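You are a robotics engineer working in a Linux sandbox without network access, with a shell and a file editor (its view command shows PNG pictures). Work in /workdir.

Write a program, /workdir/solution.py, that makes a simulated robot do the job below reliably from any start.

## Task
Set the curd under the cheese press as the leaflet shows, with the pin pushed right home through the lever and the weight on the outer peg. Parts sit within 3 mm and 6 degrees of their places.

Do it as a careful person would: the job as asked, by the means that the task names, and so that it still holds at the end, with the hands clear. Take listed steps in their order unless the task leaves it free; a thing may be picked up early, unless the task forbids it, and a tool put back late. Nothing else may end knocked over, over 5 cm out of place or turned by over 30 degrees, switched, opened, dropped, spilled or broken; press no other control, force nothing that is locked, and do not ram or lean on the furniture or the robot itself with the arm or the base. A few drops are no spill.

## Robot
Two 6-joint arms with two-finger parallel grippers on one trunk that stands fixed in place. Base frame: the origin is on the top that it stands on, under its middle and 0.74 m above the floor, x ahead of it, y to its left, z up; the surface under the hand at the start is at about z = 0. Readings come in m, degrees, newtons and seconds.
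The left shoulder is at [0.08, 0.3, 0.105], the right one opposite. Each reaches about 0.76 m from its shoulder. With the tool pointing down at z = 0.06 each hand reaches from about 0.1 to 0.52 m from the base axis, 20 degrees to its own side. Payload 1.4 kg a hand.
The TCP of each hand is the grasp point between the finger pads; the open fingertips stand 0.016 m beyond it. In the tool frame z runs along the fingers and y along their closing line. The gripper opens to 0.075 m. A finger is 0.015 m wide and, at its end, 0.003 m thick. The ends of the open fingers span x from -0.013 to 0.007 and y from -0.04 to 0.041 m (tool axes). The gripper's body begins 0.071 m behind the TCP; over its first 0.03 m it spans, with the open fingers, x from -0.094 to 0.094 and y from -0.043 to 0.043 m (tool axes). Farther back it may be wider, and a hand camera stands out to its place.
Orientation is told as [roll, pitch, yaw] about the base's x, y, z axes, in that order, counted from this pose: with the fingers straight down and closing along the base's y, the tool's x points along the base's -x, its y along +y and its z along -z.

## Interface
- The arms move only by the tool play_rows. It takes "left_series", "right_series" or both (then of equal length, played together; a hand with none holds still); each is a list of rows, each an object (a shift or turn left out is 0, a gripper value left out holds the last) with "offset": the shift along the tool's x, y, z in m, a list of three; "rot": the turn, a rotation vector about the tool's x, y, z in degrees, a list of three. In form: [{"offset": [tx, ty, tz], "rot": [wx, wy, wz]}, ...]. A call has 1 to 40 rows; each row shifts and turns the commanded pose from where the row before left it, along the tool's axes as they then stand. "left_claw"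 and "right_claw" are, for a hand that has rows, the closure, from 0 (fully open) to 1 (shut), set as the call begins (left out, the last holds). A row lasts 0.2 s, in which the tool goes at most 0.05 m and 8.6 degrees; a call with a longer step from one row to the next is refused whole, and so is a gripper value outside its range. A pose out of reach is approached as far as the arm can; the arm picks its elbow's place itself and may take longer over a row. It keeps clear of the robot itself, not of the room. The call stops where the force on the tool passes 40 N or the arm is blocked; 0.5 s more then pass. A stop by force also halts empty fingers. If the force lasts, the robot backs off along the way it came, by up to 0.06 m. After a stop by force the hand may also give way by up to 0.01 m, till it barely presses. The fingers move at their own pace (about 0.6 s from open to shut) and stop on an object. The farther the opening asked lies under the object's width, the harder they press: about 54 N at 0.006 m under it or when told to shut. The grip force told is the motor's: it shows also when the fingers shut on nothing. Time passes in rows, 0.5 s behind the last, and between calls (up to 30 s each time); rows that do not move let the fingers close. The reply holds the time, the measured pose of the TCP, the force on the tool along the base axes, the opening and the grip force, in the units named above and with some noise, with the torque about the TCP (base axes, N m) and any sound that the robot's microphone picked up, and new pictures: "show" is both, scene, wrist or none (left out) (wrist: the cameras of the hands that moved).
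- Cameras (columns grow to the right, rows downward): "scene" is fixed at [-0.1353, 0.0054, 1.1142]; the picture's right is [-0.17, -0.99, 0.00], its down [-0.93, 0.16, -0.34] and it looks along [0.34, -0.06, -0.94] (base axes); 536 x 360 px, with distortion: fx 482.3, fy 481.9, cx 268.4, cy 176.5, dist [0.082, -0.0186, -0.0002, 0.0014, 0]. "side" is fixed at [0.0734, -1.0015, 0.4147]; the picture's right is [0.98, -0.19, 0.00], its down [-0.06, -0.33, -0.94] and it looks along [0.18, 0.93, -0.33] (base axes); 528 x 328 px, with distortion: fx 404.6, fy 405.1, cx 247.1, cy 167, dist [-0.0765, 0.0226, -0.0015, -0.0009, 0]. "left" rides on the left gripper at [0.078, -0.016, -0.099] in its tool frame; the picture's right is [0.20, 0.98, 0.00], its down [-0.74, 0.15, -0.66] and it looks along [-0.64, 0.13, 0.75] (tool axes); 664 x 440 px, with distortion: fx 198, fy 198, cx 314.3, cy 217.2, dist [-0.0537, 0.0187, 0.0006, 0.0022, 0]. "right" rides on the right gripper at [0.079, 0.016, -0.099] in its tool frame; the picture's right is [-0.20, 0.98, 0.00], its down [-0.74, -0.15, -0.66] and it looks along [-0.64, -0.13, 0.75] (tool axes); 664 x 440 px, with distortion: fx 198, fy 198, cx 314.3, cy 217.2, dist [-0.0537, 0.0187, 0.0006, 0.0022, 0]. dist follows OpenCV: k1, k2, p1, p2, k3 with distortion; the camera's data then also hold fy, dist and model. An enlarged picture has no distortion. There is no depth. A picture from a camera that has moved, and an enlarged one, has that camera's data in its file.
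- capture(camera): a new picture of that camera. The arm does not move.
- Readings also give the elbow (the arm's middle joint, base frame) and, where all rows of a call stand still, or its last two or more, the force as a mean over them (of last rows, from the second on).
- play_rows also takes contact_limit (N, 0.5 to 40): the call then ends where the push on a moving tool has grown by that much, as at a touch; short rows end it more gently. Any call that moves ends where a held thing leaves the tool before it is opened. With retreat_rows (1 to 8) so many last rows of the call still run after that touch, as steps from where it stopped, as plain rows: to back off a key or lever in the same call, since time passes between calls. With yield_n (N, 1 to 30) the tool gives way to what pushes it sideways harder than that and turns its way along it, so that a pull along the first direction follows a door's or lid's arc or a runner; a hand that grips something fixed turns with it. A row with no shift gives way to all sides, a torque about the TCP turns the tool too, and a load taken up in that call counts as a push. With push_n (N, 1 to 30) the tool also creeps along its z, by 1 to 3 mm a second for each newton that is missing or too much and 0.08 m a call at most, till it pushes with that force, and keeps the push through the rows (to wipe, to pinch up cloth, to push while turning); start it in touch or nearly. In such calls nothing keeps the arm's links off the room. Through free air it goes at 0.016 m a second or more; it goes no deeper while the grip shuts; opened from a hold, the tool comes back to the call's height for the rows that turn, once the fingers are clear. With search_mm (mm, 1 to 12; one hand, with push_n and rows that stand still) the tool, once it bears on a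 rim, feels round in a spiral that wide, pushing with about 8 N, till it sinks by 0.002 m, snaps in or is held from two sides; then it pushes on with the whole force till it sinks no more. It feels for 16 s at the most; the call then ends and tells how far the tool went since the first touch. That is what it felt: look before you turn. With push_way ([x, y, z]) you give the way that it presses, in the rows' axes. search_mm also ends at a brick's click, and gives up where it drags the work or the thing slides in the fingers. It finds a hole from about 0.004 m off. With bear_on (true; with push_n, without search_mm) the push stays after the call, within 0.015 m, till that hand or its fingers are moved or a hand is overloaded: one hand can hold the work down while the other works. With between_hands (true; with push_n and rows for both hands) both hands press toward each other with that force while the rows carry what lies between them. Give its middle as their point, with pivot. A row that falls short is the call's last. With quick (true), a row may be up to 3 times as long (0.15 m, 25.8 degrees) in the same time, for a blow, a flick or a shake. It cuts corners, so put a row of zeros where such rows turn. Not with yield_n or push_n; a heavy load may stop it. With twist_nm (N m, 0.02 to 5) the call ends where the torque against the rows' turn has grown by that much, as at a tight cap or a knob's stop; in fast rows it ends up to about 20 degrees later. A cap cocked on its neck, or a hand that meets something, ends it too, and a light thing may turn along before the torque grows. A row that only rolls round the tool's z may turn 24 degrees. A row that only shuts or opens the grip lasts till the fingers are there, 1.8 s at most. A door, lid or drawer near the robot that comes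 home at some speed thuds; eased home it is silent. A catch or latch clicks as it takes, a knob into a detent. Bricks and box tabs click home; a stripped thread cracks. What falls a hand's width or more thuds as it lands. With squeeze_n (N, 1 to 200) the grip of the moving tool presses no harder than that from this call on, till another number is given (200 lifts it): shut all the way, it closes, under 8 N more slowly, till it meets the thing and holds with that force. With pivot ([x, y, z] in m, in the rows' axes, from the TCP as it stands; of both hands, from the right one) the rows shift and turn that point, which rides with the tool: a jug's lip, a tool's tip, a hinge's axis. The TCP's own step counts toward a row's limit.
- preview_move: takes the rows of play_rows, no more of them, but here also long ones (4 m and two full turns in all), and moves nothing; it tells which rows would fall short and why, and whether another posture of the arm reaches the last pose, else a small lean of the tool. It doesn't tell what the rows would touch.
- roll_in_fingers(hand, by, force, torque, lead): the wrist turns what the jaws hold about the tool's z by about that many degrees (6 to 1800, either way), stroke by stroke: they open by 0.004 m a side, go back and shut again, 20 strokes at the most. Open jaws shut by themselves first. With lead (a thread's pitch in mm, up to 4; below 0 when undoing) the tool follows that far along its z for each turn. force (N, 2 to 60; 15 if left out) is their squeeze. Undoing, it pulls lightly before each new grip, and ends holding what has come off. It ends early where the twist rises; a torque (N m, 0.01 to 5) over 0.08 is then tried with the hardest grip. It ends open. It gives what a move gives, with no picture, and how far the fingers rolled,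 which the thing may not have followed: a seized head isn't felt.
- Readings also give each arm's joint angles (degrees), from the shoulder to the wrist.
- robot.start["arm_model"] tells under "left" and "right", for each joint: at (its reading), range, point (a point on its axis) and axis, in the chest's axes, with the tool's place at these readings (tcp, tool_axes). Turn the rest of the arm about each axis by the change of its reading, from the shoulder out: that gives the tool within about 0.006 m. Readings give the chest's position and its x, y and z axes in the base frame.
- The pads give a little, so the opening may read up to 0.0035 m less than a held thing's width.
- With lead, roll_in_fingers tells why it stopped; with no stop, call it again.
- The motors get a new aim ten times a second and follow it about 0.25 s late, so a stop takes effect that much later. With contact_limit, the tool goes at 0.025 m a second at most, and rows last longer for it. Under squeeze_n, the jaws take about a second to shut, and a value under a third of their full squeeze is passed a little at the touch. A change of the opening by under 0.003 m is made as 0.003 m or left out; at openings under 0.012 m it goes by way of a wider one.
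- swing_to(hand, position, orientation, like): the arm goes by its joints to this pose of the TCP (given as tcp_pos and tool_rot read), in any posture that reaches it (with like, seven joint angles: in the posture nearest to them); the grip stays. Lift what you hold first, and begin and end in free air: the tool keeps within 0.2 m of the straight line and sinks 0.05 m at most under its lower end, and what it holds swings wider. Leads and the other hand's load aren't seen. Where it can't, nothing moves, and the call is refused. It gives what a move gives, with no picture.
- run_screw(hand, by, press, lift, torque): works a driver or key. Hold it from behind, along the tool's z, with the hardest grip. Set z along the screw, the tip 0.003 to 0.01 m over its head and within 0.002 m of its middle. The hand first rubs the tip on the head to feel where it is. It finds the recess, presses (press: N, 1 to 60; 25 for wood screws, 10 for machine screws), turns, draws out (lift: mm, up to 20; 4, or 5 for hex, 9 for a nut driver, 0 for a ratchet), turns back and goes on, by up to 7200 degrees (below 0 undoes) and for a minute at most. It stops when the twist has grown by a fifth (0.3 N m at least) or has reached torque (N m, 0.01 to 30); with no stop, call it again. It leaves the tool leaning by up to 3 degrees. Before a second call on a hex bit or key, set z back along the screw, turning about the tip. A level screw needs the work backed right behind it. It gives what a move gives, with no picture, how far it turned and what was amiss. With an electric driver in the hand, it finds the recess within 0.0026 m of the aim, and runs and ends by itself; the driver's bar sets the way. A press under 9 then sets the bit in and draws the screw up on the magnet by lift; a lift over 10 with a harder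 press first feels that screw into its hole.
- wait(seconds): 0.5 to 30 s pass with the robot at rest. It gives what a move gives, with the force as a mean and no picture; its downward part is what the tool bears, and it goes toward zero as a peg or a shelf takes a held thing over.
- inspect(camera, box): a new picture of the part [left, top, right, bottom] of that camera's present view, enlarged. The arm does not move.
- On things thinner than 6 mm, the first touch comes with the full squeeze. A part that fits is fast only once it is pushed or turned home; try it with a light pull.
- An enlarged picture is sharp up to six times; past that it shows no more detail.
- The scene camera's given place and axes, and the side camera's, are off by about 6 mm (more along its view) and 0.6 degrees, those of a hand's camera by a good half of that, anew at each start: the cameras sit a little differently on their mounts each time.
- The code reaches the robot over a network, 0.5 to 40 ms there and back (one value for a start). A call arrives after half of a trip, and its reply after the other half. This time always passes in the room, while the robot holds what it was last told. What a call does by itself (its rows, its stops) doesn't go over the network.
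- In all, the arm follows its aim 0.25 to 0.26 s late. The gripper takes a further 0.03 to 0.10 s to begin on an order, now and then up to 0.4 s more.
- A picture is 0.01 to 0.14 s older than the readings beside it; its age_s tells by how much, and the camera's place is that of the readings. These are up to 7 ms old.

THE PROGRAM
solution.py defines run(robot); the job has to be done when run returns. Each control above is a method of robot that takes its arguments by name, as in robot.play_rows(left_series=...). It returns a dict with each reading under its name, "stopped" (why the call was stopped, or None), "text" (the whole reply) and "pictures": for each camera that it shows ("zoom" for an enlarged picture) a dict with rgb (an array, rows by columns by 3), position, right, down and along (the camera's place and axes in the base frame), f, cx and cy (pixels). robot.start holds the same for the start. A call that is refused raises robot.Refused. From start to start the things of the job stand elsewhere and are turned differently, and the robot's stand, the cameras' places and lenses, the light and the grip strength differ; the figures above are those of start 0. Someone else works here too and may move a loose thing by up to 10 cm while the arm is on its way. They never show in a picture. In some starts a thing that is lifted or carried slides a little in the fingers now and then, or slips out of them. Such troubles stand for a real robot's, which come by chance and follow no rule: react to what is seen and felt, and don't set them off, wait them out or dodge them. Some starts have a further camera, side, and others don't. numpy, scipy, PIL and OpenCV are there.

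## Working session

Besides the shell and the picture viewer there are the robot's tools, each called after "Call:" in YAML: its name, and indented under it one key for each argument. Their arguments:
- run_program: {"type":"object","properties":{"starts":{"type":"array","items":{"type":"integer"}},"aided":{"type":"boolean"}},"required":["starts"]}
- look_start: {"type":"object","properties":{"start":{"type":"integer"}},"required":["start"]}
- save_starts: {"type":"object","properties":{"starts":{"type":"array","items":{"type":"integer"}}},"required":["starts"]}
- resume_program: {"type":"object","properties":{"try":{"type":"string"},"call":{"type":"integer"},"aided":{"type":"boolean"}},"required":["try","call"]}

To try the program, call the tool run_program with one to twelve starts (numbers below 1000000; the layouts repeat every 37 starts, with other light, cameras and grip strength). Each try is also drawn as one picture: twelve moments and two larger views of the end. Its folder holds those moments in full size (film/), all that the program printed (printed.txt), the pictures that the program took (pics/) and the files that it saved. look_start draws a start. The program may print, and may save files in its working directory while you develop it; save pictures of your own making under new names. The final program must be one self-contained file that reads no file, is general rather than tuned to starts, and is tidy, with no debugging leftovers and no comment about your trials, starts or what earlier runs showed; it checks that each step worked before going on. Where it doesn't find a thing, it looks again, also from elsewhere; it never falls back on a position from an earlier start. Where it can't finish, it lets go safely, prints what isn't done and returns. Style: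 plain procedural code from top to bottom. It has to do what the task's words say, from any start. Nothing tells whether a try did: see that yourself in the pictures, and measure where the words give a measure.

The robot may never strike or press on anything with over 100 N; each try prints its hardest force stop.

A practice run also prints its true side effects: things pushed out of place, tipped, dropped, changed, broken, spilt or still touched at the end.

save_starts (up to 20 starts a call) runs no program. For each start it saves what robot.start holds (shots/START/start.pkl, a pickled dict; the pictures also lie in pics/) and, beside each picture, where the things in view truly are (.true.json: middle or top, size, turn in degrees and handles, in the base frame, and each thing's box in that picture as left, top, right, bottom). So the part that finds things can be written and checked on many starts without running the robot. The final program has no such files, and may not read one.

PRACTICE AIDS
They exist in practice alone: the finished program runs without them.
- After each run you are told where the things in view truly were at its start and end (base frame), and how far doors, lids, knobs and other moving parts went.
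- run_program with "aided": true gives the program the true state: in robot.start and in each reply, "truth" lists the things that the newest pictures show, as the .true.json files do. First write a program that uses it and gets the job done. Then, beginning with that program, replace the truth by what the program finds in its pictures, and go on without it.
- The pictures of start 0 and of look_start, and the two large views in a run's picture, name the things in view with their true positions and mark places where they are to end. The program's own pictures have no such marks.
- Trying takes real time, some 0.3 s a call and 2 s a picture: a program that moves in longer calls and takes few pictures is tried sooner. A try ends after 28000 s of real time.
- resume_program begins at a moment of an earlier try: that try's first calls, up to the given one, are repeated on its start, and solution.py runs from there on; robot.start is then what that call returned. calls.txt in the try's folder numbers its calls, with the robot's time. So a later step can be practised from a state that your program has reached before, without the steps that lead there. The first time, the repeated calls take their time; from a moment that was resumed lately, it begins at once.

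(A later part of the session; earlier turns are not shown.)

```bash
cd /workdir && cat src/f_search.py src/g_survey.py
```

```text
# ---------------------------------------------------------------- finding things in a view

# Ranges of brightness, red over green and green over blue, as logarithms relative to the bare table.
COLOURS = {"wood": ((-1.6, 0.14, 0.14), (0.6, 0.42, 0.5)), "brass": ((-1.5, 0.05, 0.45), (0.8, 0.5, 1.8)),
           "orange": ((-1, 0.35, 0.42), (0.4, 0.6, 0.8)), "red": ((-1.5, 0.5, -0.25), (0.4, 2, 0.3)),
           "cream": ((0, -0.1, 0.03), (1.4, 0.1, 0.16)), "white": ((0.15, -0.14, -0.14), (1.4, 0.08, 0.08)),
           "grey": ((-2.5, -0.1, -0.12), (1.2, 0.12, 0.1)), "black": ((-3, -0.12, -0.14), (-0.25, 0.12, 0.08))}
PLACE_STEP = 0.0035
ANY_WAY, FACING = np.arange(0, 360, 20) * DEG, np.arange(-110, -69, 20) * DEG


def lying(name, rot=np.eye(4), lift=0.0, spins=(0,)):
    """Poses of a thing, turned so and resting at that height, with its first solid over the origin."""
    key = (rot @ BODIES[name]["solids"][0]["at"])[:3, 3]
    rest = shift((-key[0], -key[1], lift - carry(rot, BODIES[name]["skin"])[:, 2].min())) @ rot
    return [turn(2, spin) @ rest for spin in spins]


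USUAL_LIES = {name: lying(name) for name in ("dish", "mould", "follower", "rod", "weight", "slate")}
USUAL_LIES.update({name: lying(name, spins=FACING) for name in ("press", "leaflet", "cheeses")})
USUAL_LIES.update({name: lying(name, spins=ANY_WAY) for name in ("lever rest", "pin rest")})
USUAL_LIES["rod rest"] = lying("rod rest", spins=ANY_WAY[:5])
USUAL_LIES["curd"] = lying("curd") + lying("curd", lift=7 * MM) + lying("curd", turn(1, 13 * DEG), spins=ANY_WAY[::3])
USUAL_LIES["pin"] = lying("pin", turn(1, 96 * DEG), spins=ANY_WAY)
USUAL_LIES["lever"] = sum([lying("lever", turn(1, tilt * DEG), lift * MM, ANY_WAY) for tilt, lift in ((0, 0), (0, 14), (-5, 0), (5, 0))], [])
ODD_LIES = {
    "dish": lying("dish", turn(1, 11 * DEG), spins=ANY_WAY[::2]),
    "mould": lying("mould", turn(1, 90 * DEG), spins=ANY_WAY[:9]),
    "curd": lying("curd", turn(1, 90 * DEG), spins=ANY_WAY[:9]),
    "follower": lying("follower", DOWN) + sum([lying("follower", turn(1, tilt * DEG), spins=ANY_WAY) for tilt in (20, 90, 120)], []),
    "rod": lying("rod", DOWN) + lying("rod", lift=6 * MM) + lying("rod", turn(1, 83 * DEG), spins=ANY_WAY),
    "lever": sum([lying("lever", turn(0, roll * DEG), spins=ANY_WAY) for roll in (70, -70)], []),
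    "pin": lying("pin") + lying("pin", turn(1, 90 * DEG), 13 * MM, ANY_WAY),
    "weight": lying("weight", DOWN) + lying("weight", turn(1, 90 * DEG), spins=ANY_WAY),
}
FOUND, SURE = 0.38, 0.55


def set_tone(view, others):
    """Take the bare table's colour as the view's reference."""
    height, width = view["rgb"].shape[:2]
    pixel = grid(np.linspace(5, width - 5, 30), np.linspace(5, height - 5, 20))
    eye, rays = view["at"][:3, 3], rays_through(view, pixel)
    points = eye - rays * eye[2] / np.minimum(rays[:, 2:], -1e-3)
    bare = in_picture(view, pixel) & (abs(points[:, :2] - (0.3, 0)) < (0.4, 0.65)).all(1) & in_sight(eye, points, others + view["hiders"])
    tone = cv2.GaussianBlur(view["log"], (0, 0), 1.2) - np.median(sample(view["log"], pixel[bare] if bare.sum() > 10 else pixel), axis=0)
    view["tone"] = np.dstack([tone.mean(2), -np.diff(tone, axis=2)])


def colour_mask(view, colour):
    if colour not in view["cache"]:
        view["cache"][colour] = cv2.inRange(view["tone"], *COLOURS[colour]).astype(np.float32) / 255
    return view["cache"][colour]


def colour_match(view, shape, frame, others):
    """The share of a shape's visible surface that has its colours, and the share of it that is visible."""
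    eye, corners = view["at"][:3, 3], pixels(view, carry(frame, shape["skin"]))
    pixel = grid(*np.linspace(corners.min(0), corners.max(0), 36).T)
    rays = rays_through(view, pixel)
    depths = np.array([ray_depth(solid, eye, rays, 0.5 * MM) for solid in placed(shape["solids"], frame)])
    hit = np.isfinite(depths.min(0))
    pixel, nearest = pixel[hit], depths.argmin(0)[hit]
    shown = in_picture(view, pixel) & in_sight(eye, eye + rays[hit] * (depths.min(0)[hit, None] - 2 * MM), others + view["hiders"])
    right = [sample(colour_mask(view, solid["colour"]), pixel[shown & (nearest == k)])
             for k, solid in enumerate(shape["solids"]) if solid["colour"]]
    right = np.concatenate(right)
    return right.sum() / max(len(right), 1), shown.sum() / max(len(shown), 1)


def scan(view, shape, seed, frames, others, blur):
    """How well the shape's edges match the view at each of the poses near the seed."""
    points, _, normal, weight = outline(view, shape, seed, others)
    if len(points) < 8:
        return np.zeros(len(frames))
    few = np.linspace(0, len(points) - 1, min(len(points), 70)).round().astype(int)
    pixel = pixels(view, carry(frames @ inverse(seed), points[few]))
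    return edge_match(view, pixel, normal[few], blur / pixel_size(view, points.mean(0))) @ weight[few] / max(weight[few].sum(), 20)


def spun(shape, seed, places, step, half_turn):
    """The seed pose moved to each of the places, and spun a little about its first solid."""
    key = (seed @ shape["solids"][0]["at"])[:3, 3] * (1, 1, 0)
    reach = np.linalg.norm((carry(seed, shape["skin"]) - key)[:, :2], axis=1).max()
    spins = turn(2, span(half_turn, 1.5 * step / reach)) @ shift(-key) @ seed
    return (shift(np.pad(places, ((0, 0), (0, 1))))[:, None] @ spins).reshape(-1, 4, 4)


def backdrop(view, points, others):
    """A discount for points that show against a known thing, whose edges may deceive."""
    eye = view["at"][:3, 3]
    behind = eye + (points - eye) * (eye[2] - MM) / np.maximum(eye[2] - points[:, 2:], 0.02)
    return np.where(in_sight(eye, behind, others + view["hiders"]), 1, 0.7)


def candidates(view, name, lies, places, others, step):
    """The best-matching poses, spread over the places, where the thing's colour shows."""
    shape, eye = BODIES[name], view["at"][:3, 3]
    key_solid = shape["solids"][0]
    mask = cv2.blur(colour_mask(view, key_solid["colour"]), (9, 9))
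    found, free = [], {}
    for lie in lies:
        height = round((lie @ key_solid["at"])[2, 3], 3)
        if height not in free:
            keys = np.pad(places, ((0, 0), (0, 1)), constant_values=height)
            keys = keys[(sample(mask, pixels(view, keys)) > 0.4) & in_picture(view, pixels(view, keys))]
            keys = keys[in_sight(eye, keys, others + view["hiders"], -2 * MM)]
            free[height] = keys[:, :2], backdrop(view, keys, others)
        spots, discount = free[height]
        patches = spots // (0.2 * eye[2]) @ (1, 1000)
        for patch in np.unique(patches):
            here = patches == patch
            seed = shift(np.r_[spots[here].mean(0), 0]) @ lie
            frames = spun(shape, seed, spots[here], step, 9 * DEG * (len(lies) > 1))
            scores = scan(view, shape, seed, frames, others, 0.7 * step).reshape(here.sum(), -1) * discount[here, None]
            found.append((scores.max(), frames[scores.argmax()]))
    found.sort(key=lambda item: -item[0])
    return [frame for _, frame in found[:40] if not overlaps(name, frame, others)][:8]


def merit(view, name, frame, others, share):
    """How sure it is that the thing lies so, from 0 to 1."""
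    shape = BODIES[name]
    colours, shown = colour_match(view, shape, frame, others)
    edges = scan(view, shape, frame, frame[None], others, MM)[0]
    discount = backdrop(view, carry(frame, shape["skin"]), others).mean()
    return (share + max(edges, 0)) / 2 * min(1, 0.2 + 1.3 * colours) * min(1, 0.3 + 0.9 * shown) * discount


def overlaps(name, frame, others):
    """Whether a thing would be partly inside another."""
    skin = carry(frame, BODIES[name]["skin"])
    near = [solid for solid in others if distance_to(solid, frame[:3, 3]) < 2 * BODIES[name]["size"]]
    depth = np.min([distance_to(solid, skin) for solid in near] + [np.ones(len(skin))], axis=0)
    return depth.min() < -6 * MM or (depth < -0.5 * MM).mean() > 0.15


def search(view, name, lies, places, others, step):
    """The likeliest pose of a thing that lies in one of these ways at one of the places, and its merit."""
    shape, best = BODIES[name], (0, None)
    for frame in candidates(view, name, lies, places, others, step):
        key = (frame @ shape["solids"][0]["at"])[:2, 3]
        frames = spun(shape, frame, key + grid(span(step, step / 3), span(step, step / 3)), step / 3, 2 * DEG)
        frame = frames[scan(view, shape, frame, frames, others, step / 4).argmax()]
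        prior = frame, spread((5 * MM, 5 * MM, 1.5 * MM), np.array([2, 2, 5]) * DEG)
        frame, _, share = fit_pose(shape, frame, [view], others, prior, (2 * MM, 1.5 * MM, MM))
        best = max(best, (merit(view, name, frame, others, share), frame), key=lambda item: item[0])
    return best


def search_any_way(cell, view, name, places, others):
    """Search for a thing as it usually lies; failing that, as it may lie after a fall, also on the press's board."""
    for empty in cell["empty"].get(name, []):
        places = places[np.linalg.norm(places - empty[:2], axis=1) > 0.02]
    finds = [search(view, name, USUAL_LIES[name], places, others, PLACE_STEP)]
    if finds[0][0] < SURE and name in ODD_LIES:
        board = placed(BODIES["press"]["solids"], cell["things"]["press"])[0]
        on_board = distance_to(board, np.pad(places, ((0, 0), (0, 1)), constant_values=0.01)) < 0
        raised = shift(21 * MM * Z) @ (USUAL_LIES[name] + ODD_LIES[name])
        for lies, where in ((ODD_LIES[name], places), (raised, places[on_board])):
            worth, frame = search(view, name, lies, where, others, PLACE_STEP)
            finds.append((0.9 * worth, frame))
    return max(finds, key=lambda find: find[0])


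def refit(view, name, frame, others):
    """Fit a thing anew that is about where it was thought to be. Gives its merit, its pose and the share of its edges found."""
    shape = BODIES[name]
    middle, angle = frame @ shift(shape["middle"]), 4 * MM / shape["size"]
    tilts, spins = span(angle, angle), span(2 * angle, angle) if name == "lever" or abs(frame[2, 2]) < 0.7 else [0]
    starts, fits = [frame], []
    for height in span(0.014, 0.007):
        if carry(frame, shape["skin"])[:, 2].min() + height > -5 * MM:
            nudges = grid(span(0.012, 0.002), span(0.012, 0.002), [height], tilts, tilts, spins)
            frames = nudged(middle, nudges) @ shift(-shape["middle"])
            starts.append(frames[(scan(view, shape, frame, frames, others, 1.5 * MM) - 0.2 * abs(nudges[:, 3:]).sum(1)).argmax()])
    for start in starts:
        prior = start, spread_at(start, start @ shift(shape["middle"]), spread((4 * MM, 4 * MM, 3 * MM), 3 * DEG))
        fitted, _, share = fit_pose(shape, start, [view], others, prior, np.array([4, 3, 2, 1.5, 1, 0.7]) * MM)
        fits.append((merit(view, name, fitted, others, share) * (1 if start is frame else 0.95), fitted, share))
    return max(fits, key=lambda fit: fit[0])


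# ---------------------------------------------------------------- the scene camera

SEARCH_ORDER = ("leaflet", "cheeses", "dish", "curd", "lever", "follower", "pin", "slate", "weight", "mould",
                "pin rest", "rod rest", "lever rest", "rod")
# The room that the arms may use, about the press.
WALLS = [block((450, -900, 0), (650, 900, 900)), block((-700, 680, 0), (650, 900, 900)), block((-700, -950, 0), (650, -750, 900))]


def robot_solids(cell):
    return TRUNK + [solid for arm in cell["arms"].values() for solid in arm_solids(arm)]


def table_places(step):
    return grid(np.arange(-0.02, 0.7, step), np.arange(-0.68, 0.68, step))


def scene_view(cell):
    """The table as the scene camera shows it, joined from enlarged pictures."""
    robot, picture = cell["robot"], cell["robot"].start["pictures"]["scene"]
    view = make_view(picture, cell["scene"], [])
    pixel = pixels(view, np.pad(table_places(0.02), ((0, 0), (0, 1))))
    pixel = pixel[in_picture(view, pixel)]
    size = np.array(picture["rgb"].shape[1::-1])
    tile = size * 1.1 * MM / pixel_size(view, 0.3 * X)
    low, high = pixel.min(0), pixel.max(0)
    counts = np.ceil((high - low) / tile / 0.95).astype(int)
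    tiles = []
    for corner in grid(*[np.linspace(low[k], high[k] - tile[k], counts[k]) for k in (0, 1)]):
        if ((pixel > corner) & (pixel < corner + tile)).all(1).sum() > 3:
            box = np.r_[corner - 4, corner + tile + 4].clip(0, np.tile(size, 2)).round().astype(int).tolist()
            tiles.append(robot.inspect(camera="scene", box=box)["pictures"]["zoom"])
    view = plan_view(tiles, cell["scene"], robot_solids(cell))
    set_tone(view, thing_solids(cell))
    return view


def levelled(frame):
    """The pose set upright on the table."""
    return shift(frame[:3, 3] * (1, 1, 0)) @ turn(2, np.arctan2(frame[1, 0], frame[0, 0]))


def tidy_pose(name, frame):
    """A turned part's pose with its y axis level, and quite upright if it nearly is."""
    if name == "lever" or name not in ODD_LIES:
        return frame
    axis, middle = frame[:3, 2], BODIES[name]["middle"]
    if abs(axis[2]) > np.cos(3 * DEG):
        axis = Z * np.sign(axis[2])
    rot = turn(2, np.arctan2(axis[1], axis[0])) @ turn(1, np.arccos(axis[2]))
    return shift(carry(frame, [middle])[0]) @ rot @ shift(-middle)


def find_press(cell, view):
    """Find the press, and correct the scene camera so that the press stands level and the arms' feet are where they belong."""
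    worth, press = search(view, "press", USUAL_LIES["press"], table_places(0.008), [], 0.008)
    if worth < 0.25:
        raise Trouble("the press is not to be seen")
    prior = press, spread((0.01, 0.01, 0.015), np.array([0.7, 0.7, 3]) * DEG)
    press = fit_pose(BODIES["press"], press, [view], [], prior, np.array([4, 3, 2, 2, 1, 1]) * MM)[0]
    mend = levelled(press) @ inverse(press)
    level = dict(view, at=mend @ view["at"], hiders=MAST + [solid for arm in cell["arms"].values() for solid in arm_solids(arm)])
    nudges = grid(span(0.045, 0.002), span(0.045, 0.002), [0], [0], [0], span(1.2 * DEG, 0.3 * DEG))
    feet = twist(nudges[(scan(level, FEET, np.eye(4), twist(nudges), [], 2 * MM) - 150 * nudges[:, 5] ** 2).argmax()])
    feet, _, share = fit_pose(FEET, feet, [level], [], (feet, spread((0.01, 0.01, 1e-5), (1e-5, 1e-5, 0.3 * DEG))), np.array([3, 2, 1]) * MM)
    say("feet", np.round(untwist(feet) * UNITS, 1), round(share, 2))  #dbg
    if share > 0.4:
        mend = inverse(feet) @ mend
    view["at"], cell["scene"] = mend @ view["at"], mend @ cell["scene"]
    cell["things"]["press"] = levelled(mend @ press)
    cell["walls"] = placed(WALLS, shift(cell["things"]["press"][:3, 3]))


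def find_things(cell, view, names):
    """Find these things anew. One that does not show is taken to be hidden where it was."""
    before = {name: cell["things"].pop(name) for name in names if name in cell["things"]}
    for name in names:
        worth, frame = search_any_way(cell, view, name, table_places(PLACE_STEP), thing_solids(cell))
        cell.setdefault("worth", {})[name] = worth  #dbg
        if worth > FOUND:
            cell["things"][name] = tidy_pose(name, frame)
    for name, frame in before.items():
        cell["things"].setdefault(name, frame)


def survey(cell):
    """Lean both arms back, and find all that is not yet in the press."""
    for arm in cell["arms"].values():
        park(cell, arm)
    view = scene_view(cell)
    if "press" not in cell["things"]:
        find_press(cell, view)
    find_things(cell, view, [name for name in SEARCH_ORDER if name not in cell["fitted"]])
    say("survey", {k: round(float(v), 2) for k, v in cell["worth"].items()})  #dbg
    snap("survey", view, cell["things"])  #dbg
```

```bash
cd /workdir && cat src/h_hand.py src/i_plan.py
```

```text
# ---------------------------------------------------------------- the hands' cameras

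CLEAR_RAY = unit(np.array([0, -0.4, 1]))


def ready_arms(cell):
    return [arm for arm in cell["arms"].values() if arm["calibrated"]]


def hand_view(cell, arm, points):
    """A picture from a hand's camera, enlarged so that it just shows the points."""
    lens, at = cell["robot"].start["pictures"][arm["hand"]], tool_pose(arm) @ camera_mount(arm)
    local = carry(inverse(at), points)
    flat = (local[:, :2] / np.maximum(local[:, 2:], 0.02)).clip(-1.8, 1.8)
    matrix = np.array([[lens["f"], 0, lens["cx"]], [0, lens["f"], lens["cy"]], [0, 0, 1]])
    size = np.array(lens["rgb"].shape[1::-1])
    pixel = cv2.projectPoints(np.pad(flat, ((0, 0), (0, 1)), constant_values=1), 0 * X, 0 * X, matrix, np.array(lens["dist"]))[0]
    pixel = pixel[:, 0].clip(0, size)
    half = size / 2 * np.clip(((np.ptp(pixel, axis=0) + 16) / size).max(), 1 / 6, 1)
    middle = ((pixel.min(0) + pixel.max(0)) / 2).clip(half, size - half)
    box = np.r_[middle - half, middle + half].round().astype(int).tolist()
    picture = cell["robot"].inspect(camera=arm["hand"], box=box)["pictures"]["zoom"]
    hiders = TRUNK + list(COLUMNS.values()) + placed(gripper_solids(max(arm["gap"], 0)), tool_pose(arm))
    return make_view(picture, at, hiders)


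def surroundings(name, frame, margin):
    """Points that take in a thing with a margin round it."""
    return (carry(frame, BODIES[name]["skin"])[:, None] + margin * np.vstack([np.eye(3), -np.eye(3)])).reshape(-1, 3)


def visible_others(cell, arm, name):
    held = placed(BODIES[arm["held"]]["solids"], tool_pose(arm) @ arm["grip"]) if arm["held"] not in (None, name) else []
    return thing_solids(cell, [name]) + held


def camera_spread(view, frame, along, about):
    """Covariance of a thing's apparent pose, from that of the camera."""
    return spread_at(frame, view["at"], spread(along, about))


def sight_press(cell, arm, view, roughly):
    """Where the press appears to be in a hand's view, what the view tells of that, and the share of its edges found."""
    shape, press, others = BODIES["press"], cell["things"]["press"], visible_others(cell, arm, "press")
    if not roughly:
        prior = press, camera_spread(view, press, 1.2 * MM, 0.3 * DEG)
        return fit_pose(shape, press, [view], others, prior, np.array([4, 2.5, 1.5, 1, 1]) * MM)
    turns = np.pad(grid(span(8, 0.7), span(8, 0.7), span(7.5, 1.5)) * DEG, ((0, 0), (3, 0)))
    frames = view["at"] @ twist(turns) @ inverse(view["at"]) @ press
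    frame = frames[scan(view, shape, press, frames, [], 3 * MM).argmax()]
    prior = frame, camera_spread(view, frame, 15 * MM, 3 * DEG)
    return fit_pose(shape, frame, [view], [], prior, np.array([10, 7, 5, 3, 2, 1.5, 1, 1]) * MM)


def fit_errors(arm, press):
    """The arm's errors that best explain all its sightings of the press."""
    q, seen, weights = [np.array(column) for column in zip(*arm["sightings"])]

    def misfits(scaled):
        trial = dict(arm, errors=USUAL_ERRORS + scaled * ERROR_SPREAD, load=0)
        gaps = gap_between(press, true_frames(trial, q)[-1] @ camera_mount(trial) @ seen)
        return np.r_[(weights @ gaps[..., None]).ravel(), scaled]

    best = least_squares(misfits, (arm["errors"] - USUAL_ERRORS) / ERROR_SPREAD, loss="soft_l1", f_scale=2, max_nfev=15)
    arm["errors"] = USUAL_ERRORS + best.x * ERROR_SPREAD
    say("  misfit", np.round(np.linalg.norm(best.fun[:-24].reshape(-1, 6), axis=1), 1))  #dbg


def lookouts(cell, arm, point, near, far):
    """Free postures in which the hand's camera has the point in clear view."""
    toward = np.arctan2(*(point - SHOULDER[arm["hand"]])[1::-1])
    q = cell["dice"].uniform([-55, -25, 35, 105, -45, -85], [55, 70, 145, 180, 45, 85], (30000, 6)) * DEG + (toward, 0, 0, 0, 0, 0)
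    q[:, 3] -= q[:, 1] + q[:, 2]
    q = q[joint_room(arm, q) > 8 * DEG]
    cameras = true_frames(arm, q)[-1] @ camera_mount(arm)
    local = carry(inverse(cameras), [point])[:, 0]
    distance = np.linalg.norm(local, axis=1)
    good = (unit(local) @ CLEAR_RAY > 0.95) & (distance > near) & (distance < far) & (cameras[:, 2, 3] - point[2] > 0.5 * distance)
    q = q[good][:300]
    return q[clearance(arm, q, obstacles(cell, arm)) > (0.03 if arm["calibrated"] else 0.055)]


def calibrate(cell, arm):
    """Look at the press from postures as unlike each other as can be, and fit the arm's errors to what is seen."""
    press = cell["things"]["press"]
    middle = press[:3, 3] + 0.05 * Z
    options = lookouts(cell, arm, middle, 0.2, max(0.36, 0.75 * np.linalg.norm(middle - SHOULDER[arm["hand"]])))
    visited = [np.r_[np.median(options[:, 0]), READY[1:]]]
    for _ in range(14):
        unlike = np.linalg.norm((options[:, None] - visited) * (1.3, 1, 1, 1.3, 1.3, 0.8), axis=2).min(1)
        goal = options[unlike.argmin() if len(visited) == 1 else unlike.argmax()]
        visited.append(goal)
        travel(cell, arm, goal)
        view = hand_view(cell, arm, surroundings("press", press, 0.04 if len(arm["sightings"]) < 3 else 0.015))
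        frame, told, share = sight_press(cell, arm, view, True)
        say("calibrate", arm["hand"], np.degrees(arm["q"]).round(), np.round(gap_between(press, frame) * UNITS, 1), round(share, 2))  #dbg
        snap("cal", view, {"press": frame}, q=arm["q"])  #dbg
        if share > 0.5:
            doubt = np.linalg.inv(told + np.eye(6)) + camera_spread(view, frame, 0.3 * MM, 0.08 * DEG)
            arm["sightings"].append((arm["q"], inverse(view["at"]) @ frame, np.linalg.inv(np.linalg.cholesky(doubt))))
            fit_errors(arm, press)
        if len(arm["sightings"]) == 9:
            break
    if len(arm["sightings"]) < 4:
        raise Trouble(f"the {arm['hand']} hand's camera does not make out the press")
    arm["calibrated"] = True
    say("errors", np.round(arm["errors"] * np.r_[[1 / DEG] * 12, UNITS, UNITS], 2))  #dbg


def search_near(cell, arm, name, point, radius):
    """Search the hand's view for a part round about a point. Gives the best find's merit and pose."""
    others = visible_others(cell, arm, name)
    view = hand_view(cell, arm, point + grid([-radius, 0, radius], [-radius, 0, radius], [0, 0.04]))
    set_tone(view, others)
    places = table_places(PLACE_STEP)
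    worth, frame = search_any_way(cell, view, name, places[np.linalg.norm(places - point[:2], axis=1) < 1.15 * radius], others)
    say("search near", name, round(worth, 2))  #dbg
    snap("wide_" + name, view, {name: frame})  #dbg
    return worth, frame


def look_again(cell, arm, name):
    """Update a loose part's pose with the hand's camera, looking round about if it has been moved. Tells if it was still there."""
    frame = cell["things"][name]
    middle = carry(frame, [BODIES[name]["middle"]])[0]
    view = hand_view(cell, arm, surroundings(name, frame, 0.02))
    set_tone(view, thing_solids(cell))
    worth, found, _ = refit(view, name, frame, visible_others(cell, arm, name))
    say("look", name, round(worth, 2), np.round(gap_between(frame, found) * UNITS, 1), np.round(carry(found, [BODIES[name]["middle"]])[0] * 1000, 1))  #dbg
    snap("look_" + name, view, {name: found})  #dbg
    rival, elsewhere = search_near(cell, arm, name, middle * (1, 1, 0), 0.1 + BODIES[name]["size"]) if worth < SURE else (0, None)
    if max(worth, rival) < FOUND:
        del cell["things"][name]
        cell["empty"].setdefault(name, []).append(middle)
        raise Trouble(f"the {name} is not where it was")
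    there = worth > max(FOUND, rival - 0.05)
    cell["things"][name] = tidy_pose(name, found if there else elsewhere)
    return there


def look_around(cell, name):
    """Search for a part with the hands' cameras, beginning where the scene camera does not see the table."""
    places = np.pad(table_places(0.02), ((0, 0), (0, 1)), constant_values=0.015)
    places = places[abs(places[:, 1] - cell["things"]["press"][1, 3]) < 0.66]
    hiders = robot_solids(cell) + thing_solids(cell)
    view = make_view(cell["robot"].start["pictures"]["scene"], cell["scene"], [])
    wanted = np.where(in_sight(cell["scene"][:3, 3], places, hiders) & in_picture(view, pixels(view, places)), 1.0, 5.0)
    wanted *= np.min([distance_to(solid, places) for solid in hiders], axis=0) > 0
    wanted *= 1 + 20 * np.exp(-(np.linalg.norm(places - cell["lost at"], axis=1) / 0.15) ** 2)
    near = np.linalg.norm(places[::3, None] - places, axis=2) < 0.15
    for _ in range(20):
        best = (near @ wanted).argmax()
        point = places[3 * best] * (1, 1, 0)
        arm = min(ready_arms(cell), key=lambda arm: abs(np.linalg.norm(point - SHOULDER[arm["hand"]]) - 0.33))
        make_way(cell, arm)
        options = lookouts(cell, arm, point, 0.22, 0.38)
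        wanted[near[best]] *= 0.3
        if len(options):
            travel(cell, arm, options[0])
            worth, frame = search_near(cell, arm, name, point, 0.17)
            if worth > FOUND:
                cell["things"][name] = tidy_pose(name, frame)
                return
            wanted[near[best] & in_sight((tool_pose(arm) @ camera_mount(arm))[:3, 3], places, thing_solids(cell) + TRUNK)] *= 0.1
    raise Trouble(f"the {name} is nowhere to be seen")


def measure_grip(cell, arm):
    """Find how the held part sits in the fingers, where it may have slid or swung."""
    name, tool = arm["held"], tool_pose(arm)
    shape, guess, others = BODIES[name], tool @ arm["grip"], thing_solids(cell)
    if name == "curd":
        shape = squashed(shape, arm["grip"][1, :3], arm["gap"] / PARTS[name]["widths"][1])
    view = hand_view(cell, arm, surroundings(name, guess, 0.012))
    pads = tool @ shift((0, 0, 0.009))
    slips = grid(span(0.014, 0.002), [0], span(0.014, 0.002), [0], span(11 * DEG, 1.2 * MM / shape["size"]), [0])
    doubt = spread(np.array([3, 1.5, 3]) * MM, np.array([3 if name == "dish" else 1, 4, 1]) * DEG, tool[:3, :3])
    fits = []
    for swing in np.array([0, 20, -20, 40, -40, 60, -60]) * DEG:
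        seed = pads @ turn(1, swing) @ inverse(pads) @ guess
        frames = pads @ twist(slips) @ inverse(pads) @ seed
        start = frames[(scan(view, shape, seed, frames, others, 1.2 * MM) - np.linalg.norm(slips * (4, 0, 4, 0, 0.2, 0), axis=1)).argmax()]
        frame, _, share = fit_pose(shape, start, [view], others, (start, spread_at(start, pads, doubt)), np.array([3, 2, 1.5, 1, 0.7, 0.5]) * MM)
        fits.append((share * (0.9 if swing else 1), frame))
        if fits[0][0] > 0.7:
            break
    share, frame = max(fits, key=lambda fit: fit[0])
    say("grip", name, round(share, 2), np.round(untwist(inverse(pads) @ frame @ inverse(guess) @ pads) * UNITS, 1), arm["gap"])  #dbg
    snap("grip_" + name, view, {name: frame}, tool=tool, gap=arm["gap"])  #dbg
    if share < 0.4:
        raise Trouble(f"the {name} is not in the fingers as it should be")
    arm["grip"] = inverse(tool) @ frame


def press_offset(cell, arm):
    """How the press appears displaced to this arm as it now stands, and the covariance of that."""
    press = cell["things"]["press"]
    view = hand_view(cell, arm, surroundings("press", press, 0.005))
    seen, told, share = sight_press(cell, arm, view, False)
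    say("press", round(share, 2), np.round(gap_between(press, seen) * UNITS, 1))  #dbg
    snap("press", view, {"press": seen}, q=arm["q"])  #dbg
    doubt = np.linalg.inv(told + np.linalg.inv(camera_spread(view, press, 1.2 * MM, 0.3 * DEG)))
    return seen @ inverse(press), doubt + camera_spread(view, press, 0.2 * MM, 0.05 * DEG)


def view_on_press(cell, arm, name, offset):
    """A close view of a thing on the press, its expected pose in that view, and what may hide it."""
    frame = offset @ cell["things"][name]
    view = hand_view(cell, arm, surroundings(name, frame, 0.012))
    others = placed(thing_solids(cell, [name]), offset) + visible_others(dict(cell, things={}), arm, name)
    return view, frame, others


def sight_host(cell, arm, name):
    """Where a thing that is to take the next part appears to this arm."""
    offset, doubt = press_offset(cell, arm)
    if name == "press":
        return offset @ cell["things"][name]
    view, frame, others = view_on_press(cell, arm, name, offset)
    prior = frame, spread_at(frame, cell["things"]["press"], doubt) + spread(np.array([0.7, 0.7, 0.3]) * MM, 0.3 * DEG)
    found, _, share = fit_pose(BODIES[name], frame, [view], others, prior, np.array([3, 2, 1.5, 1, 0.7]) * MM)
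    say("host", name, round(share, 2), np.round(gap_between(frame, found) * UNITS, 1))  #dbg
    snap("host_" + name, view, {name: found})  #dbg
    if share < 0.3:
        cell["upset"] = True
        raise Trouble(f"the {name} is no longer in its place")
    return found


def sight_placed(cell, arm, name):
    """Update the pose of a part that should be in its seat, or forget it if it does not show there."""
    offset, _ = press_offset(cell, arm)
    cell["things"][name] = seat_of(cell, name)
    view, frame, others = view_on_press(cell, arm, name, offset)
    set_tone(view, thing_solids(cell))
    worth, found, share = refit(view, name, frame, others)
    say("placed", name, round(worth, 2), round(share, 2), np.round(untwist(inverse(frame) @ found) * UNITS, 1))  #dbg
    snap("on_" + name, view, {name: found})  #dbg
    cell["things"][name] = inverse(offset) @ found
    if share < 0.4:
        del cell["things"][name]


# ---------------------------------------------------------------- the parts, and how to hold them

def part(host, seat, entry, widths, squeeze, mass, holds, ways=(np.eye(4),)):
    """A part goes into its seat on the host over the last stretch (entry) of its way there.

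    A hold is a point of the part and how far up the fingers it lies; the first is the best. All in mm.
    The ways turn the holds about the part's own axes.
    """
    grips, merits = [], []
    for rank, (*point, depth) in enumerate(holds):
        pad = np.array([1.25 - depth / 2, 0, 16 - depth]) * MM
        leans = turn(1, np.arange(0, 360, 10) * DEG)
        for way in ways:
            grips.append(shift(point[0] * MM * X) @ way @ shift((0, point[1] * MM, point[2] * MM)) @ leans @ shift(-pad))
            merits += [-0.1 * rank] * len(leans)
    return dict(host=host, seat=seat, entry=entry * MM, widths=np.array(widths) * MM, squeeze=squeeze, mass=mass,
                grips=np.concatenate(grips), merits=np.array(merits))


LEVER_WAYS = [turn(0, roll * DEG) @ turn(2, flip * DEG) for roll in (0, 90, -90) for flip in (0, 180)]
PARTS = {
    "dish": part("press", shift(20 * MM * Z), 6, (3, 4), 30, 0.1, [(0, 48.7, 15, 7), (0, -48.7, 15, 7)]),
    "mould": part("dish", shift(4 * MM * Z), 19, (60, 60), 25, 0.1, [(0, 0, 54, 10), (0, 0, 60, 6)]),
    "curd": part("mould", np.eye(4), 70, (44, 50.4), 4, 0.1, [(0, 0, 41, 6)]),
    "follower": part("mould", shift(48 * MM * Z), 22, (24, 24), 30, 0.03, [(0, 0, 29, 7), (0, 0, 31, 4)]),
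    "rod": part("follower", shift(22 * MM * Z), 14, (18, 24), 30, 0.08, [(0, 0, 41, 8), (0, 0, 41, 5)]),
    "lever": part("press", shift(HINGE), 30, (14, 22), 50, 0.1, [(100, 0, 2, 8), (120, 0, 2, 6), (80, 0, 2, 8)], LEVER_WAYS),
    "pin": part("press", shift(HINGE - 19.5 * MM * Y) @ turn(0, -np.pi / 2), 47, (19, 20), 60, 0.03, [(0, 0, -12, 7), (0, 0, -12, 4)]),
    "weight": part("lever", shift((PEGS[1], 0, 14 * MM)), 16, (45, 45), 60, 0.5, [(0, 0, 29, 10), (0, 0, 35, 7)]),
}
SPINS = {name: turn(2, np.arange(0, 1 if name == "lever" else 360, 15) * DEG) for name in PARTS}
# Tool poses, in the pin's frame, at which the shut fingertips meet the back of its head.
PUSHES = shift(-20 * MM * Z) @ turn(1, span(60, 15) * DEG) @ shift(np.array([-1, 0, -16]) * MM)
HOVER = 12 * MM
STANDOFF = 60 * MM


def opening(name):
    return min(OPEN, PARTS[name]["widths"][1] + 13 * MM)


def holds(arm, name):
    least, most = PARTS[name]["widths"]
    return 0.7 * least < arm["gap"] < most + 3 * MM


def seat_of(cell, name):
    return cell["things"][PARTS[name]["host"]] @ PARTS[name]["seat"]


def way_out(name, seat):
    """The direction in which a part leaves its seat."""
    return -seat[:3, 2] if name == "pin" else seat[:3, 2]


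def seat_error(name, seat, frame):
    """How far a part stands out of its seat, how far it is beside it, and its tilt."""
    local = inverse(seat) @ frame
    tilt = np.linalg.norm(untwist(local)[3:]) if name == "lever" else np.arccos(min(local[2, 2], 1))
    return (frame[:3, 3] - seat[:3, 3]) @ way_out(name, seat), np.linalg.norm(local[:2, 3]), tilt


def rate_routes(cell, arm, name, routes, able):
    """How comfortable it is for the arm to pass through each row of tool poses; -inf if it cannot."""
    scores = np.full(able.shape, -np.inf)
    q = joints_for(arm, routes[able])
    room = joint_room(arm, q).min(-1)
    able[able] = room > 3 * DEG
    if able.any():
        q, room, tools = q[room > 3 * DEG], room[room > 3 * DEG], routes[able][:, 0]
        solids = TRUNK + cell["walls"] + [PRECINCTS[hand] for hand in HANDS if hand != arm["hand"]] + thing_solids(cell, [name])
        frames = true_frames(arm, q.reshape(-1, 6))
        balls = gripper_balls(opening(name))[len(PALM_BALLS):]
        fingers = hand_clearance(arm, frames, balls, solids).reshape(len(q), -1).min(1)
        rest = np.minimum(link_clearance(arm, frames, solids), hand_clearance(arm, frames, PALM_BALLS, solids)).reshape(len(q), -1).min(1)
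        ease = np.minimum(room / (15 * DEG), 1) + np.minimum(fingers / (5 * MM), 1) + np.minimum(rest / 0.025, 1)
        strain = abs(q[:, 0, 4:] * (0.15, 0.08)).sum(1) + 0.3 * abs(np.arccos(-tools[:, 2, 2].clip(-1, 1)) - 20 * DEG)
        strain += 3 * (np.linalg.norm(tools[:, :3, 3] - SHOULDER[arm["hand"]], axis=1) - 0.42).clip(0)
        strain += sum(0.7 * (miss(tools, failed) < 25 * MM) for failed in arm["failed"])
        scores[able] = np.where((fingers > 0.8 * MM) & (rest > 7 * MM), ease - strain, -np.inf)
    return scores


def on_table_ratings(cell, arm, name, frame, grips):
    """Ratings (grips x spins) for taking a part from this pose or setting it down there, and the tool poses."""
    tools = frame @ SPINS[name] @ grips[:, None]
    routes = np.stack([tools, tools @ shift(-0.02 * Z), tools @ shift(-STANDOFF * Z), shift(0.04 * Z) @ tools], 2)
    slant = abs(tools[..., 2, 1])
    return rate_routes(cell, arm, name, routes, (tools[..., 2, 2] < -0.2) & (slant < 0.45)) - 1.5 * slant, tools


def held_back(name, grips):
    """How far above its seat the curd is let go, as the fingers do not fit into the mould."""
    if name != "curd":
        return np.zeros(len(grips))
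    return PARTS[name]["entry"] + 4 * MM - carry(grips, FINGER_BALLS[:, :3])[..., 2].min(1)


def seat_ratings(cell, arm, name, grips):
    """Ratings (grips x spins) for putting a part into its seat, and the tool poses at which it would sit there."""
    seat = seat_of(cell, name)
    tools, out = seat @ SPINS[name] @ grips[:, None], way_out(name, seat)
    lowest = shift((held_back(name, grips)[:, None, None] + (3 * MM if name == "pin" else 0)) * out) @ tools
    routes = np.stack([lowest, lowest @ shift(-0.02 * Z), lowest @ shift(-0.045 * Z), shift(out * (PARTS[name]["entry"] + HOVER)) @ tools], 2)
    return rate_routes(cell, arm, name, routes, tools[..., 2, 2] < 0.3), tools


def usable_grips(name):
    """The grips in which only the fingers' pads meet the part, and their merits."""
    grips, merits = PARTS[name]["grips"], PARTS[name]["merits"]
    balls, solids = gripper_balls(opening(name)), placed(BODIES[name]["solids"], shift(Z))
    free = np.min([ball_clearance(carry(shift(Z) @ grips @ shift(-back * Z), balls[:, :3]), balls[:, 3], solids) for back in (0, 0.02)], axis=0)
    return grips[free > 1.5 * MM], merits[free > 1.5 * MM]


def plan_take(cell, arm, name, spot, nearby):
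    """The best tool pose for taking a part in order to put it into its seat, or down at a spot."""
    grips, merits = usable_grips(name)
    taking, tools = on_table_ratings(cell, arm, name, cell["things"][name], grips)
    putting, _ = seat_ratings(cell, arm, name, grips) if spot is None else on_table_ratings(cell, arm, name, spot, grips)
    scores = taking + (putting.max(1) + merits)[:, None]
    if nearby:
        scores -= 0.4 * (np.linalg.norm(gap_between(tools, tool_pose(arm))[..., 3:], axis=-1) > 8 * DEG)
    say("plan", name, arm["hand"], round(scores.max(), 2), np.degrees(joints_for(arm, tools.reshape(-1, 4, 4)[scores.argmax()])).round())  #dbg
    if scores.max() == -np.inf:
        raise Trouble(f"the {name} cannot be taken as it lies")
    return tools.reshape(-1, 4, 4)[scores.argmax()]


def free_spots(cell, name, lies):
    """Poses on the table, in random order, in which a part would lie well clear of everything."""
    places = cell["dice"].uniform((0.1, -0.45, 0), (0.5, 0.45, 0), (500, 3))
    frames = shift(places) @ np.array(lies)[cell["dice"].integers(len(lies), size=len(places))]
    skin = carry(frames, BODIES[name]["skin"][::3])
    solids = TRUNK + cell["walls"] + list(PRECINCTS.values()) + thing_solids(cell, [name])
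    return frames[np.min([distance_to(solid, skin).min(1) for solid in solids], axis=0) > 0.02]


def resting_lies(name, frame):
    """The ways in which a part may be set down: the right way up, or on its side if it is to be turned over."""
    if name in ("lever", "pin"):
        return USUAL_LIES[name][:len(ANY_WAY)]
    return ODD_LIES[name][-9:] if frame[2, 2] < -0.7 else USUAL_LIES[name][:1]


def choose_move(cell, name):
    """The arm that is to take a part, and a spot to set it down at if it is better taken from there to its seat."""
    grips, merits = usable_grips(name)
    arms, frame = ready_arms(cell), cell["things"][name]
    taking = np.array([on_table_ratings(cell, arm, name, frame, grips)[0].max(1) + merits for arm in arms])
    seating = np.array([seat_ratings(cell, arm, name, grips)[0].max(1) for arm in arms])
    direct = (taking + seating).max(1)
    best = direct.max() + 1 + cell["relays"], arms[(direct - [0.3 * parked(arm) for arm in arms]).argmax()], None
    for spot in free_spots(cell, name, resting_lies(name, frame))[:80]:
        if best[0] > 5:
            break
        there = np.array([on_table_ratings(cell, arm, name, spot, grips)[0].max(1) for arm in arms])
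        first, second = (taking + there).max(1), (there + merits + seating).max()
        nearer = -5 - 10 * np.linalg.norm(spot[:3, 3] - seat_of(cell, name)[:3, 3])
        rating = min(first.max() + 0.5, max(second, nearer))
        if rating > best[0]:
            best = rating, arms[first.argmax()], spot
    say("choose", name, direct.round(2), round(best[0], 2), best[1]["hand"], None if best[2] is None else np.round(untwist(best[2]) * UNITS))  #dbg
    if best[0] == -np.inf:
        raise Trouble(f"the {name} cannot be taken as it lies")
    return best[1:]
```

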